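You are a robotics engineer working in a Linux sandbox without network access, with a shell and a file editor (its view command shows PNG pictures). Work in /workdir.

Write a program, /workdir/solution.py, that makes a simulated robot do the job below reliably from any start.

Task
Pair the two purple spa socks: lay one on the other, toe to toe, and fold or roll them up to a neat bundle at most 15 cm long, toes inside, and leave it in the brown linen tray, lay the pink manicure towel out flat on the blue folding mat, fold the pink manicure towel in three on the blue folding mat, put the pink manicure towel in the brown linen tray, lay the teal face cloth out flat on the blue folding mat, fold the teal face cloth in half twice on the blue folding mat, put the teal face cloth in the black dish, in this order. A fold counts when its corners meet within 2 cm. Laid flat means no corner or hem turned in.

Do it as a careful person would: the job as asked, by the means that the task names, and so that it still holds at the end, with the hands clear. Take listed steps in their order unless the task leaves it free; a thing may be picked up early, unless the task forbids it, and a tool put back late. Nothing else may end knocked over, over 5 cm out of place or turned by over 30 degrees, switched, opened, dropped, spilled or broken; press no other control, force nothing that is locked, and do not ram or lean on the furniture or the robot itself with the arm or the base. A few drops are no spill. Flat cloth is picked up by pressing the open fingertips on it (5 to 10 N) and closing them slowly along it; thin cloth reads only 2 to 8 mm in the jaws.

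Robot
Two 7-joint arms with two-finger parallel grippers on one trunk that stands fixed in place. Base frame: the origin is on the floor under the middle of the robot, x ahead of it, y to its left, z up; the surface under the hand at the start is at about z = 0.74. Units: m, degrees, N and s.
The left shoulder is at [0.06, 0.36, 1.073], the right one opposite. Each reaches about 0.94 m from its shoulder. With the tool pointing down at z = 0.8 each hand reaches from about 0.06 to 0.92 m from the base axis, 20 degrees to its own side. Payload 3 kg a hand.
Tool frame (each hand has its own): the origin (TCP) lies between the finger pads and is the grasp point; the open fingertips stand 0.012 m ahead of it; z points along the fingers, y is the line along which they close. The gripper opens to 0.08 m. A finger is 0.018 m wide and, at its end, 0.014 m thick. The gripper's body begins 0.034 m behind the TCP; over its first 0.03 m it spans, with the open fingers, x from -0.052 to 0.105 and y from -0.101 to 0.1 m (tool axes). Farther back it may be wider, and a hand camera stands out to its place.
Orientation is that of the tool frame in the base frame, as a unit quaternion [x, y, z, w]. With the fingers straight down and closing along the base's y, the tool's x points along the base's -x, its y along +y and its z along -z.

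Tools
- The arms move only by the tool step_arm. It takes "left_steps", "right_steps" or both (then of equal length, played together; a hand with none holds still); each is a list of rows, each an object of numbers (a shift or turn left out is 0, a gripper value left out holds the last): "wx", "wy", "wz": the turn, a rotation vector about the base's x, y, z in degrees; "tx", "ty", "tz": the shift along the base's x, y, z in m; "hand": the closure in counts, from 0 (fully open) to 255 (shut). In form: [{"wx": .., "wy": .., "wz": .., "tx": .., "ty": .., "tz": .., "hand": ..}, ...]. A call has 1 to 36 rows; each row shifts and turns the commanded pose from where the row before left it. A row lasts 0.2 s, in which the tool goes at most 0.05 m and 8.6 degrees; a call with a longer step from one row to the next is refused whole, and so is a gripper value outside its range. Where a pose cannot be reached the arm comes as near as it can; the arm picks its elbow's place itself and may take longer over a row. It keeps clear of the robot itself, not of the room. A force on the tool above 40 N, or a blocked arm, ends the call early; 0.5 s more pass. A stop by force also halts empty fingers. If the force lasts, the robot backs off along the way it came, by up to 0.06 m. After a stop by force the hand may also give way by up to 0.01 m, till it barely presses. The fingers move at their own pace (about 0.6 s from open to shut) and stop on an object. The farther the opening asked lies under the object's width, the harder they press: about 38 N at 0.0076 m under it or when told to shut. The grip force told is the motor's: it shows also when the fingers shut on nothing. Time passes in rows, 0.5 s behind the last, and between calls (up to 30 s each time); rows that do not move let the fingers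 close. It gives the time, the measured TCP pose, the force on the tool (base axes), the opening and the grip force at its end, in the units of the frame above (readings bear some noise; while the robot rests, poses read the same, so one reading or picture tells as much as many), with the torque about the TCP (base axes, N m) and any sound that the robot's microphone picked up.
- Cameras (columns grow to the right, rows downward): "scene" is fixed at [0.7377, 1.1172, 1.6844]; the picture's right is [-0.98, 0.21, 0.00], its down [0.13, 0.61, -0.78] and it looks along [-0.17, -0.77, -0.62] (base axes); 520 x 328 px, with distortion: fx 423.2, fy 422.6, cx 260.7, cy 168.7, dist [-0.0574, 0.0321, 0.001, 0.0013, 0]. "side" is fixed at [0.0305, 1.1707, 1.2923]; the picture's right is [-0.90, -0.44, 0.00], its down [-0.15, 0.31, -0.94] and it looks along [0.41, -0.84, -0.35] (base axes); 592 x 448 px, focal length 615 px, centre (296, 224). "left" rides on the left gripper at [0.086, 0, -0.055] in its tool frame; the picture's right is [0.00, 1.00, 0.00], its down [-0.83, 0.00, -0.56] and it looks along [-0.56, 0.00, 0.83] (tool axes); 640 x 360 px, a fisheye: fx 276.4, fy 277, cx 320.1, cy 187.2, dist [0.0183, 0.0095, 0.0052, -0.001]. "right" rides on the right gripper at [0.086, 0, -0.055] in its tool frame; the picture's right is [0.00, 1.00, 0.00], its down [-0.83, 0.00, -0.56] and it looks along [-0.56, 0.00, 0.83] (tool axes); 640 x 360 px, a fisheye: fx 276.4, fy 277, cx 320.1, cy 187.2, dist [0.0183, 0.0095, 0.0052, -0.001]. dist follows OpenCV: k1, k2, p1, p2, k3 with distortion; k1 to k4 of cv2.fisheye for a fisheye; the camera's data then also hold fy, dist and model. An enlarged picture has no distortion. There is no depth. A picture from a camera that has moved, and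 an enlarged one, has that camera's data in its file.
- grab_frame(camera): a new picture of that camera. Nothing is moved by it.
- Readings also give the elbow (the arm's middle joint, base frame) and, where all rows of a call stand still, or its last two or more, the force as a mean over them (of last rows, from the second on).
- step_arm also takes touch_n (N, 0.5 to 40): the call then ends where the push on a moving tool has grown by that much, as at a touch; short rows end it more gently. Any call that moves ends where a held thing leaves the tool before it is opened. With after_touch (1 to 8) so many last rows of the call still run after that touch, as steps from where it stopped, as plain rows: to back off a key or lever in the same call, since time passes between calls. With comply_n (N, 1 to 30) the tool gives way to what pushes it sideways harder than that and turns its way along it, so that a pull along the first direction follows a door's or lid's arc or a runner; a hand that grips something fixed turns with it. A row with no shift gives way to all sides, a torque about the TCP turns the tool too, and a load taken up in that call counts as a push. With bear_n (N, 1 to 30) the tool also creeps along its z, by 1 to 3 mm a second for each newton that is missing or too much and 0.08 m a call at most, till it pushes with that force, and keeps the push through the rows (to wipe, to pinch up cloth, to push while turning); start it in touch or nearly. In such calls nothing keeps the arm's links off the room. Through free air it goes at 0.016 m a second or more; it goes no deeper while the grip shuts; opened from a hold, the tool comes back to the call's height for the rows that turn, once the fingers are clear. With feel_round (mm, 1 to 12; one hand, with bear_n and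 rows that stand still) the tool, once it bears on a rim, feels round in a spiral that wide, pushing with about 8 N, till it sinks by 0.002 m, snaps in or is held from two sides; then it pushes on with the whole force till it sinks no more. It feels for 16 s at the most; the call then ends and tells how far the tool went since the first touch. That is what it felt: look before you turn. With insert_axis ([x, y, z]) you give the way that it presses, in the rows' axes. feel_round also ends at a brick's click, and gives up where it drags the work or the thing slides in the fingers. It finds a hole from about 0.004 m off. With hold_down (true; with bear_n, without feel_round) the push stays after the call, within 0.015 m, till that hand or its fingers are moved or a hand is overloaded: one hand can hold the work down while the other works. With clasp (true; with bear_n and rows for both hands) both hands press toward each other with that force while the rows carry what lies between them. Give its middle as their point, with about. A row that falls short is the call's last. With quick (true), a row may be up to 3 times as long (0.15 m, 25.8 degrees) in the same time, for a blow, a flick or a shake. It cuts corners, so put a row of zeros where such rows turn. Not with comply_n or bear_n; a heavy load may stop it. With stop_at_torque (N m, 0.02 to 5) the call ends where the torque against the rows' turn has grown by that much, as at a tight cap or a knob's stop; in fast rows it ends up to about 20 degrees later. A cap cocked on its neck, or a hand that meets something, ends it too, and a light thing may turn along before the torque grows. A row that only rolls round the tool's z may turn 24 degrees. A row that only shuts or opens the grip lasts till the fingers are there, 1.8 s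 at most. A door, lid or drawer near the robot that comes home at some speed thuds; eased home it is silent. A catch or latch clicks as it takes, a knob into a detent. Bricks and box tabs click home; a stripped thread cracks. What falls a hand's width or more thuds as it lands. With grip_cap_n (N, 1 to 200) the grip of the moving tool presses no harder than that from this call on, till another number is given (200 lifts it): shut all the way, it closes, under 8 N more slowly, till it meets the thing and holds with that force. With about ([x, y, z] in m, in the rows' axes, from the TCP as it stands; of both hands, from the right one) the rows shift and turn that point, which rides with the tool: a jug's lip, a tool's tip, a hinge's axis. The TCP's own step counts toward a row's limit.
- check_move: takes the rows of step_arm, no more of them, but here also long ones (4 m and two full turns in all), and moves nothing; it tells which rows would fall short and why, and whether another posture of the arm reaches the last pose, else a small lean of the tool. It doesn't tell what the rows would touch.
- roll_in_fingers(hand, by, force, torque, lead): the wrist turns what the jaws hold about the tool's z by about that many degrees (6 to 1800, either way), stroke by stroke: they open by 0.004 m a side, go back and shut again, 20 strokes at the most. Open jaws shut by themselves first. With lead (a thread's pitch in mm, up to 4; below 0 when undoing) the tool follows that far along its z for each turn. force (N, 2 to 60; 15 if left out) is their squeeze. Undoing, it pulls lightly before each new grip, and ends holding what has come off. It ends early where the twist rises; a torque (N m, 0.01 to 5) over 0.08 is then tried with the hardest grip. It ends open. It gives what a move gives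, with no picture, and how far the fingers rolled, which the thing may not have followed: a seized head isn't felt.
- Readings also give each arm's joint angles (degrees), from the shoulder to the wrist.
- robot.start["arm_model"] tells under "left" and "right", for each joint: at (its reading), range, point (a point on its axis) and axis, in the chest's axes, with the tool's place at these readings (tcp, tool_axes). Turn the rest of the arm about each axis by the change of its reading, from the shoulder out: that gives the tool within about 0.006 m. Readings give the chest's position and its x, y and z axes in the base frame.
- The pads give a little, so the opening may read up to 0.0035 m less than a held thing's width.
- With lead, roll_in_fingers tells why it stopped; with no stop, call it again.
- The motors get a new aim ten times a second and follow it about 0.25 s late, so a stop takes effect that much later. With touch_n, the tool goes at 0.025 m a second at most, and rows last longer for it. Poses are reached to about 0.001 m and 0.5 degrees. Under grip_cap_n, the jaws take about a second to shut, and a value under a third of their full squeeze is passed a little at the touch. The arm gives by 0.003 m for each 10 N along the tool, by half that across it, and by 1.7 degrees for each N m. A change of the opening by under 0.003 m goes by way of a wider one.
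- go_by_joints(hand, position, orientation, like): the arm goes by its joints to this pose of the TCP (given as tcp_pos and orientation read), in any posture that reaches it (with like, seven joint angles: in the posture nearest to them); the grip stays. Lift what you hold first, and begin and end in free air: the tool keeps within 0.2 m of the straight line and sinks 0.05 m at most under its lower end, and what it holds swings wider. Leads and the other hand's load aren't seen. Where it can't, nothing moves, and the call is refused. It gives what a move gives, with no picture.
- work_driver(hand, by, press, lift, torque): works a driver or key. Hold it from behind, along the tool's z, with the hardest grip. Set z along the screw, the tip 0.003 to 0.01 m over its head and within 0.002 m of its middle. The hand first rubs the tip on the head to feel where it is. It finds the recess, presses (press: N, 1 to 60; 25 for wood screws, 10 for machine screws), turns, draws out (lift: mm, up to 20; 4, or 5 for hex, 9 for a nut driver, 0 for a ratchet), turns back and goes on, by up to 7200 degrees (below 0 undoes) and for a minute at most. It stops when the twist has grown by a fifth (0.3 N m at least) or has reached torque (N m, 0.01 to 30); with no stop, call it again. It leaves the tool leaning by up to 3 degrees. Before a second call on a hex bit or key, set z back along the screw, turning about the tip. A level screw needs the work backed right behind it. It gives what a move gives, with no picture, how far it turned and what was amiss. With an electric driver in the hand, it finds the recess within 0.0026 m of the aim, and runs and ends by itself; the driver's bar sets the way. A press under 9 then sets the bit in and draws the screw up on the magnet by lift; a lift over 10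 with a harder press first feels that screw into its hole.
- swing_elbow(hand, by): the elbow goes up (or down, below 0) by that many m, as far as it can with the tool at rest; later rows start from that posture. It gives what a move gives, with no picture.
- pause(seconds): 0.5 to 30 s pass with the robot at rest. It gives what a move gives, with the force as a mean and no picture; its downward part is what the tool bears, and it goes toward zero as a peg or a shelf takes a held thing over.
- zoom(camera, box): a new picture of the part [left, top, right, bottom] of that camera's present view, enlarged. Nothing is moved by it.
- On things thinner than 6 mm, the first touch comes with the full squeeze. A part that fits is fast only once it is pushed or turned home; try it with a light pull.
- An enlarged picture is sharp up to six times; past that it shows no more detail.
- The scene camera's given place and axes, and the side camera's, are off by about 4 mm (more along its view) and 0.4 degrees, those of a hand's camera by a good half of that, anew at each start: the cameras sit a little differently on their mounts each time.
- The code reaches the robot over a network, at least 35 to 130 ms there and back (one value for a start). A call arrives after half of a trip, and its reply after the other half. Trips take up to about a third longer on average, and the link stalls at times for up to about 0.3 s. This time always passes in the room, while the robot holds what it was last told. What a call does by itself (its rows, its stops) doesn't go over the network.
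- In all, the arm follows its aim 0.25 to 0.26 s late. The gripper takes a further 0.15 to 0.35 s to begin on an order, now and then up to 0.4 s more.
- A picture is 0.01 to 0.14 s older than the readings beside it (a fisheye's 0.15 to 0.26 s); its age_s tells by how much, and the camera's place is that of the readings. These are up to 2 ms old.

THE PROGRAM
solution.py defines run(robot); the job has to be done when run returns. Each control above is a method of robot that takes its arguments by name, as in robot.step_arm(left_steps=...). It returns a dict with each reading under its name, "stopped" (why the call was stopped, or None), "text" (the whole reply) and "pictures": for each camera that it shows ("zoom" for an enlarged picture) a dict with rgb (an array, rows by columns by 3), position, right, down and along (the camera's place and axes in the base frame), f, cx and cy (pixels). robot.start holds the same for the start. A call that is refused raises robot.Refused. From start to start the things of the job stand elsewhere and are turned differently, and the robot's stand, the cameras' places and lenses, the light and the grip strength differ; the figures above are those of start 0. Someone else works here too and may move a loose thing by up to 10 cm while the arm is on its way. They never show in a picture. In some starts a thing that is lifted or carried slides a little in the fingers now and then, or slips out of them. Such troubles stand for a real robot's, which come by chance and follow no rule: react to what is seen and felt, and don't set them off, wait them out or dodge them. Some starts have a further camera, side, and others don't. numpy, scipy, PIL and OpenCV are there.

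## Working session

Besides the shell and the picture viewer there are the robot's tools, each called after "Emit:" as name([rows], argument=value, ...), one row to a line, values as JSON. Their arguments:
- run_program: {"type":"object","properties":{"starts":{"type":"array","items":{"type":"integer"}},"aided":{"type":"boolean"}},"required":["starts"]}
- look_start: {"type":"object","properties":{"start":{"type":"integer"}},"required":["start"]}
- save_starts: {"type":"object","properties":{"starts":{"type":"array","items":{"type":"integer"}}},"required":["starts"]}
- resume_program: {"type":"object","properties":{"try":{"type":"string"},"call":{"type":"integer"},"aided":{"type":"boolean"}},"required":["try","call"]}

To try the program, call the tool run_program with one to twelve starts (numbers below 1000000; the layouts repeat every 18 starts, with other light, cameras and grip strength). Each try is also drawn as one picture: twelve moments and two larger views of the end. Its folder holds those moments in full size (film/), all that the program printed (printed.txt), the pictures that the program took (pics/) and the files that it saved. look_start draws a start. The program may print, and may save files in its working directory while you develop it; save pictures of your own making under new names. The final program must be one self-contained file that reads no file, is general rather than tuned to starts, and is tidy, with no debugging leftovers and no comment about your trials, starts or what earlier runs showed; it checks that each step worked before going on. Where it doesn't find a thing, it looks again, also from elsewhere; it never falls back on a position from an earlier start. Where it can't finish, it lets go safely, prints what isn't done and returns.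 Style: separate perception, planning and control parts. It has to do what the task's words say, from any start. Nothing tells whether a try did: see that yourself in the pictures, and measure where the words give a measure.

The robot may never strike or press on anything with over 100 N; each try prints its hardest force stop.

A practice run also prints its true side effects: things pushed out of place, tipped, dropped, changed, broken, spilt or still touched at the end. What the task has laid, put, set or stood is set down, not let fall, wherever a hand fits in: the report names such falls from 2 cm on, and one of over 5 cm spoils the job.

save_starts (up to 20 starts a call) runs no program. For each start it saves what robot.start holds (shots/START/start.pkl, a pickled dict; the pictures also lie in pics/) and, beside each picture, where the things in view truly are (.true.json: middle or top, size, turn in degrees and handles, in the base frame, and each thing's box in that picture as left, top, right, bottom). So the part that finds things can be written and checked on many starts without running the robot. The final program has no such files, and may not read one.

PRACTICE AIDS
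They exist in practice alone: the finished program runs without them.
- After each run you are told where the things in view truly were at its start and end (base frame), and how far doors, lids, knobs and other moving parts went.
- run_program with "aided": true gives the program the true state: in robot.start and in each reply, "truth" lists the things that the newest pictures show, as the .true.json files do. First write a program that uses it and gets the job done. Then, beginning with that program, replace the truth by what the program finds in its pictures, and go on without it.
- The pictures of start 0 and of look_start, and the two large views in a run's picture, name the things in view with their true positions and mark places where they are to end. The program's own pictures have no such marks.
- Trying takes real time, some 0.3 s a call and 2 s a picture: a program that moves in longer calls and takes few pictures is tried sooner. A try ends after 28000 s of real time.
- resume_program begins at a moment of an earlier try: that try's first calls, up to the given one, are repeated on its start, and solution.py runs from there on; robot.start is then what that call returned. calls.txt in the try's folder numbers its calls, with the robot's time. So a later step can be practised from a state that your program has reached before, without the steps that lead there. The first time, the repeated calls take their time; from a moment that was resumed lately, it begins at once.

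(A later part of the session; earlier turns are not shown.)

View /workdir/v/a.png

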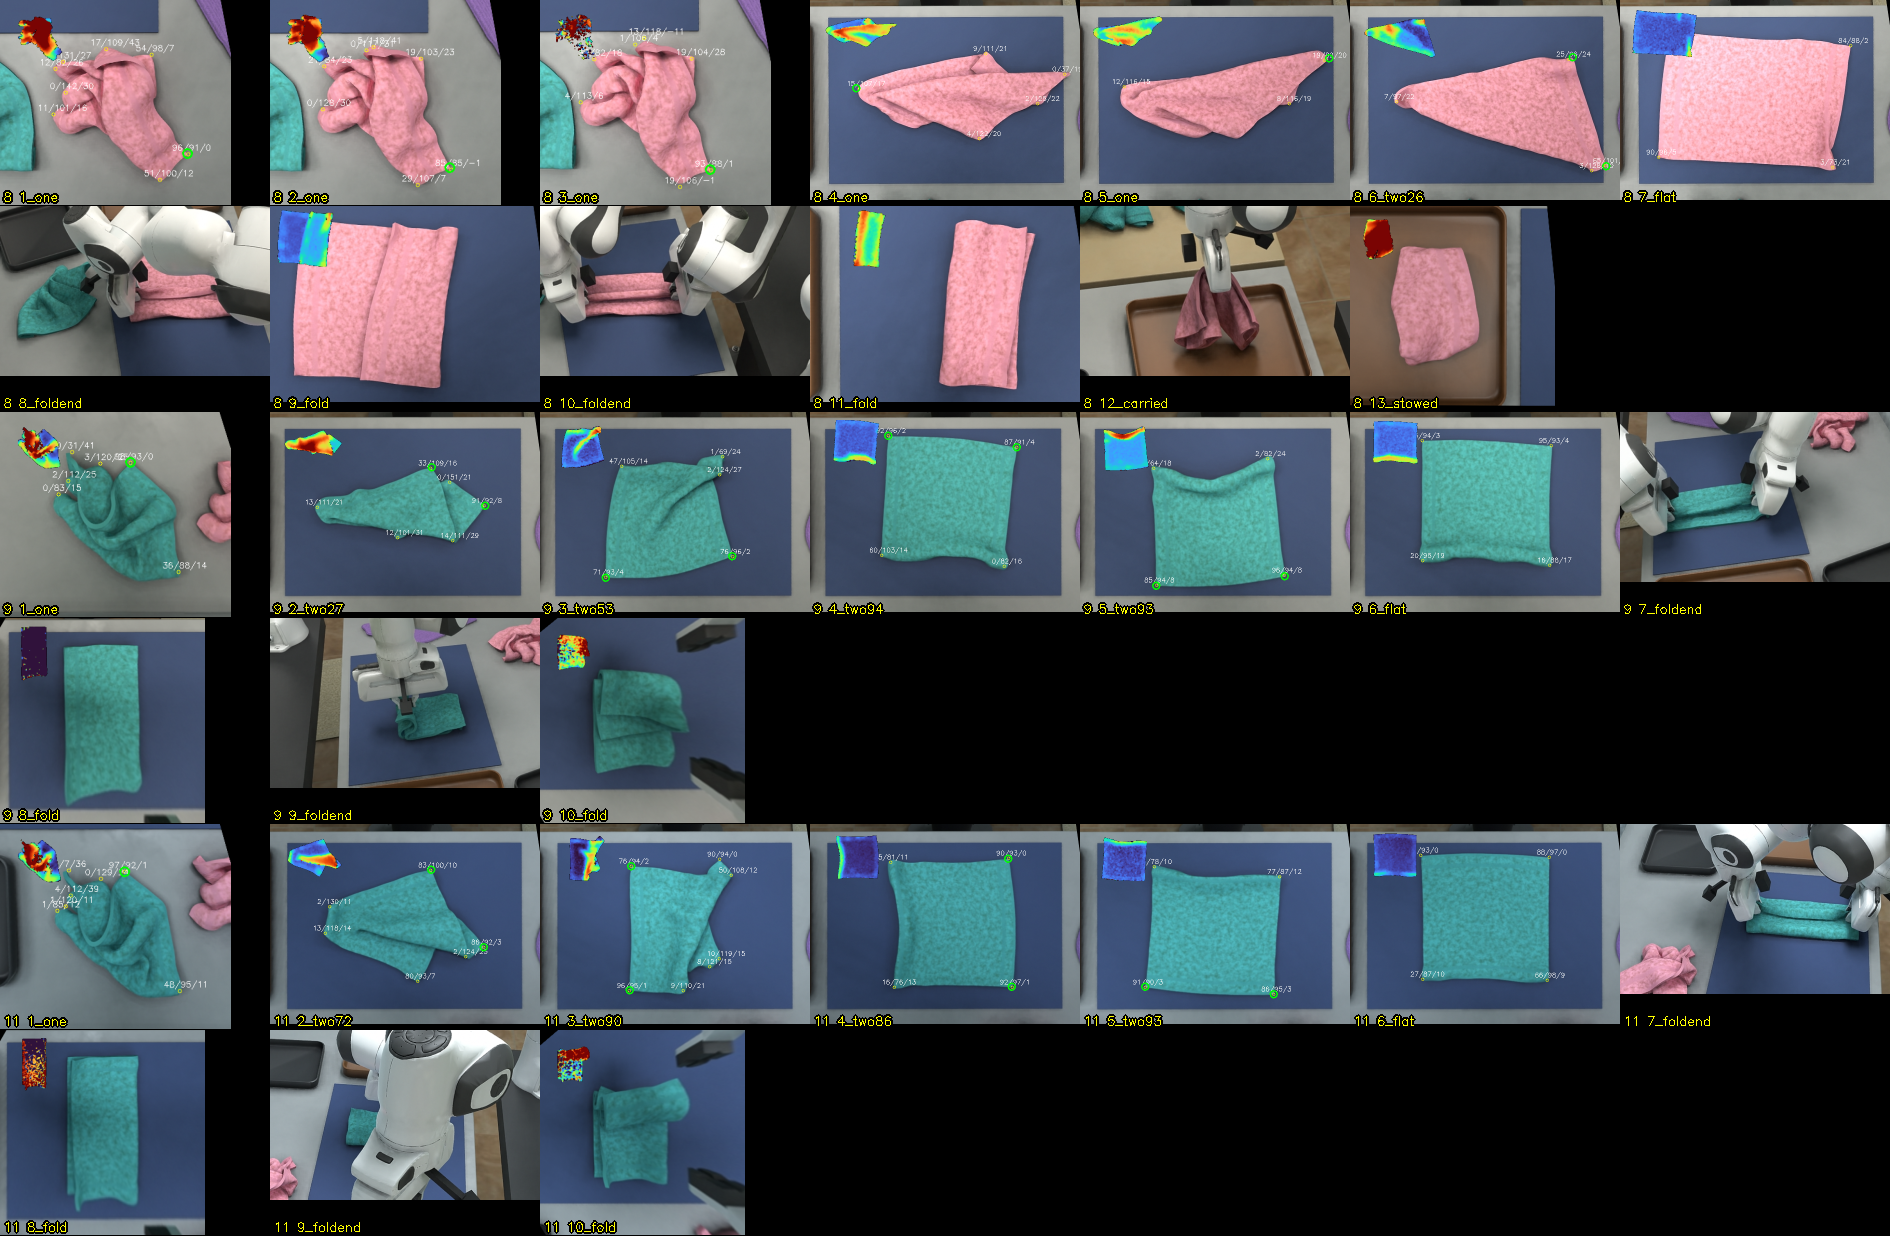

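```bash
cd /workdir && python3 - <<'E'
import json
for s in range(18):
    T=json.load(open('shots/%d/pics/000_scene.true.json'%s))['things']
    f=lambda n:[(round(t.get('top',t.get('centre'))[0],2),round(t.get('top',t.get('centre'))[1],2),t.get('yaw')) for t in T if n in t['name']]
    print(s,'mat',f('mat'),'tray',f('tray'),'dish',f('dish'),'pink',f('pink')[0][:2],'teal',f('teal')[0][:2])
print([t['name'] for t in T])
E
which gcc cc g++ clang; grep -h "check" runs/0*/log.txt | grep -v "every row" | cut -c1-260 | sed 's/^\[[0-9|s]*\]//' | sort | uniq | head -12; cat dev/rows.py; sed -n 1,200p dev/e7.py | grep -n "def " 
```

```text
0 mat [(0.48, -0.03, -90.0)] tray [(0.47, -0.49, 6.0), (0.47, -0.49, 6.0)] dish [(0.8, -0.37, 60.0), (0.8, -0.37, 60.0)] pink (0.76, 0.14) teal (0.81, -0.11)
1 mat [(0.43, -0.03, -90.0)] tray [(0.42, -0.45, -90.0), (0.42, -0.45, -90.0)] dish [(0.79, -0.33, 136.0), (0.79, -0.33, 136.0)] pink (0.71, 0.14) teal (0.7, -0.08)
2 mat [(0.48, 0.02, -90.0)] tray [(0.46, -0.39, -179.0), (0.46, -0.39, -179.0)] dish [(0.81, -0.35, -90.0)] pink (0.82, 0.24) teal (0.79, -0.07)
3 mat [(0.43, -0.13, -90.0)] tray [(0.42, -0.55, -90.0), (0.42, -0.55, -90.0)] dish [(0.78, -0.42, 93.0), (0.78, -0.42, 93.0)] pink (0.71, 0.04) teal (0.72, -0.18)
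4 mat [(0.43, -0.03, -90.0)] tray [(0.42, -0.45, -90.0), (0.42, -0.45, -90.0)] dish [(0.75, -0.37, -158.0)] pink (0.71, 0.14) teal (0.72, -0.11)
5 mat [(0.43, -0.03, -90.0)] tray [(0.42, -0.45, -90.0), (0.42, -0.45, -90.0)] dish [(0.75, -0.41, -109.0)] pink (0.71, 0.14) teal (0.73, -0.11)
6 mat [(0.43, -0.03, -90.0)] tray [(0.42, -0.45, -90.0), (0.42, -0.45, -90.0)] dish [(0.79, -0.38, -144.0), (0.79, -0.38, -144.0)] pink (0.77, 0.17) teal (0.71, -0.11)
7 mat [(0.48, 0.02, -90.0)] tray [(0.43, -0.41, -180.0), (0.43, -0.41, -180.0)] dish [(0.8, -0.34, 165.0), (0.8, -0.34, 165.0)] pink (0.76, 0.19) teal (0.75, -0.06)
8 mat [(0.43, 0.02, -90.0)] tray [(0.42, -0.4, -90.0), (0.42, -0.4, -90.0)] dish [(0.75, -0.26, 102.0), (0.75, -0.26, 102.0)] pink (0.71, 0.19) teal (0.72, -0.04)
9 mat [(0.43, -0.03, -90.0)] tray [(0.42, -0.45, -90.0), (0.42, -0.45, -90.0)] dish [(0.72, -0.4, 14.0)] pink (0.77, 0.17) teal (0.78, -0.06)
10 mat [(0.43, 0.02, -90.0)] tray [(0.4, -0.44, 4.0), (0.4, -0.44, 4.0)] dish [(0.72, -0.27, 98.0), (0.72, -0.27, 98.0)] pink (0.76, 0.18) teal (0.72, -0.04)
11 mat [(0.43, -0.03, -90.0)] tray [(0.42, -0.45, -90.0), (0.42, -0.45, -90.0)] dish [(0.74, -0.33, -88.0), (0.74, -0.33, -88.0)] pink (0.71, 0.14) teal (0.76, -0.08)
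12 mat [(0.43, -0.08, -90.0)] tray [(0.42, -0.49, -90.0), (0.42, -0.49, -90.0)] dish [(0.76, -0.46, -158.0), (0.76, -0.46, -158.0)] pink (0.77, 0.11) teal (0.76, -0.18)
13 mat [(0.48, -0.08, -90.0)] tray [(0.48, -0.55, -92.0), (0.48, -0.55, -92.0)] dish [(0.84, -0.43, -9.0), (0.84, -0.43, -9.0)] pink (0.76, 0.09) teal (0.77, -0.16)
14 mat [(0.43, -0.03, -90.0)] tray [(0.44, -0.45, -4.0), (0.44, -0.45, -4.0)] dish [(0.77, -0.44, -63.0)] pink (0.71, 0.14) teal (0.74, -0.1)
15 mat [(0.48, -0.08, -90.0)] tray [(0.47, -0.49, -90.0), (0.47, -0.49, -90.0)] dish [(0.84, -0.43, 90.0)] pink (0.76, 0.09) teal (0.74, -0.14)
16 mat [(0.48, -0.08, -90.0)] tray [(0.47, -0.49, -90.0), (0.47, -0.49, -90.0)] dish [(0.78, -0.36, 98.0), (0.78, -0.36, 98.0)] pink (0.76, 0.09) teal (0.77, -0.14)
17 mat [(0.43, -0.08, -90.0)] tray [(0.42, -0.49, -90.0), (0.42, -0.49, -90.0)] dish [(0.74, -0.41, -70.0), (0.74, -0.41, -70.0)] pink (0.76, 0.12) teal (0.72, -0.13)
['brown linen tray', 'purple spa sock', 'purple spa sock', 'pink manicure towel', 'blue folding mat', 'teal face cloth', 'black dish', 'brown linen tray', 'black dish']
 check right hand would fall short: row 6 (row 6: the arm would meet the robot's body; short by 0.046 m and 0.0 degrees; another posture of the arm reaches the last pose)
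import sys,glob,cv2,numpy as np,os,re
# usage: rows.py size runglob tagregex [maxcols]
size=int(sys.argv[1]); rows=[]; mc=int(sys.argv[4]) if len(sys.argv)>4 else 1900//size
for d in sorted(sum((glob.glob('/workdir/runs/'+g) for g in sys.argv[2].split(',')),[]),key=lambda d:(d.split('_')[0],int(re.findall(r'start(\d+)',d)[0]))):
    ims=[]
    for f in sorted(glob.glob(d+'/m*.png')):
        if not re.search(sys.argv[3],os.path.basename(f)): continue
        im=cv2.imread(f); k=min(size/im.shape[1],size*0.76/im.shape[0]); im=cv2.resize(im,None,fx=k,fy=k,interpolation=cv2.INTER_AREA)
        o=np.zeros((int(size*0.76)+1,size,3),np.uint8); o[:im.shape[0],:im.shape[1]]=im
        lab=re.findall(r'start(\d+)',d)[0]+' '+os.path.basename(f)[1:-4].lstrip('0')
        cv2.putText(o,lab,(3,o.shape[0]-5),0,0.42,(0,0,0),3); cv2.putText(o,lab,(3,o.shape[0]-5),0,0.42,(0,255,255),1); ims.append(o)
    if ims: rows.append(ims)
out=[]; cur=[]
for ims in rows:
    if cur and len(cur)+len(ims)>mc: out.append(cur); cur=[]
    cur+=ims
    while len(cur)>mc: out.append(cur[:mc]); cur=cur[mc:]
out.append(cur); n=max(map(len,out))
a=np.vstack([np.hstack(r+[r[0]*0]*(n-len(r))) for r in out]); cv2.imwrite('/workdir/v/a.png',a); print(a.shape)
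2:def take(arms,grips,poses,tag=None,force=7.0):
9:def let_go(arms,hands,w=0.035):
11:def smooth_off(arms,hands,way,w=0.04):
13:def survey(arms):
20:def lay_sock(arms,sock,toe_grip,foot,way,drag,surface,V):
33:def fold1(arms,hand,g,target,out2,top,V):
41:def socks(arms,mat,tray,V):
80:def unfurl(arms,linen,cloth,corner,mat):
90:def spread(arms,linen,cloth,a,b,mat,V):
121:def watch(arms,colour,c,half):
128:def flatten(arms,linen,mat,V,rounds=6):
146:def setup(robot):which: no gcc in (/usr/local/sbin:/usr/local/bin:/usr/sbin:/usr/bin:/sbin:/bin)
which: no cc in (/usr/local/sbin:/usr/local/bin:/usr/sbin:/usr/bin:/sbin:/bin)
which: no g++ in (/usr/local/sbin:/usr/local/bin:/usr/sbin:/usr/bin:/sbin:/bin)
which: no clang in (/usr/local/sbin:/usr/local/bin:/usr/sbin:/usr/bin:/sbin:/bin)
```

```bash
cd /workdir && python3 - <<'E'
import pickle,numpy as np
d=pickle.load(open('shots/0/start.pkl','rb'))
print(d.keys())
m=d['arm_model']
for k,v in m['left'].items(): print(k,v)
E
```

```text
dict_keys(['stopped', 'text', 'clock', 'left_tcp_pos', 'left_orientation', 'left_wrist_force', 'left_wrist_torque', 'left_opening', 'left_grip_force', 'left_joint angles', 'left_elbow', 'right_tcp_pos', 'right_orientation', 'right_wrist_force', 'right_wrist_torque', 'right_opening', 'right_grip_force', 'right_joint angles', 'right_elbow', 'chest position', 'chest axes', 'pictures', 'arm_model'])
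at [15.66, -9.48, 5.06, 129.53, 0.95, 59.94, 20.1]
range [[-164.0, 164.0], [-99.0, 99.0], [-164.0, 164.0], [6.0, 174.0], [-164.0, 164.0], [-33.0, 179.0], [-209.0, 119.0]]
point [[0.06, 0.36, 0.0], [0.06, 0.36, 0.0], [0.0099, 0.374, 0.3117], [0.086, 0.3452, 0.3252], [0.4362, 0.2151, 0.2041], [0.4362, 0.2151, 0.2041], [0.5188, 0.1847, 0.097]]
axis [[0.0, 0.0, -1.0], [0.2699, 0.9629, 0.0], [0.1585, -0.0444, -0.9864], [0.3526, 0.9357, 0.0145], [-0.8122, 0.2983, 0.5014], [0.3448, 0.9387, 0.0001], [0.0004, -0.0003, 1.0]]
slides [False, False, False, False, False, False, False]
tcp [0.5187, 0.1848, -0.003]
tool_axes [[-1.0, 0.0013, 0.0004], [0.0013, 1.0, 0.0003], [-0.0004, 0.0003, -1.0]]
```

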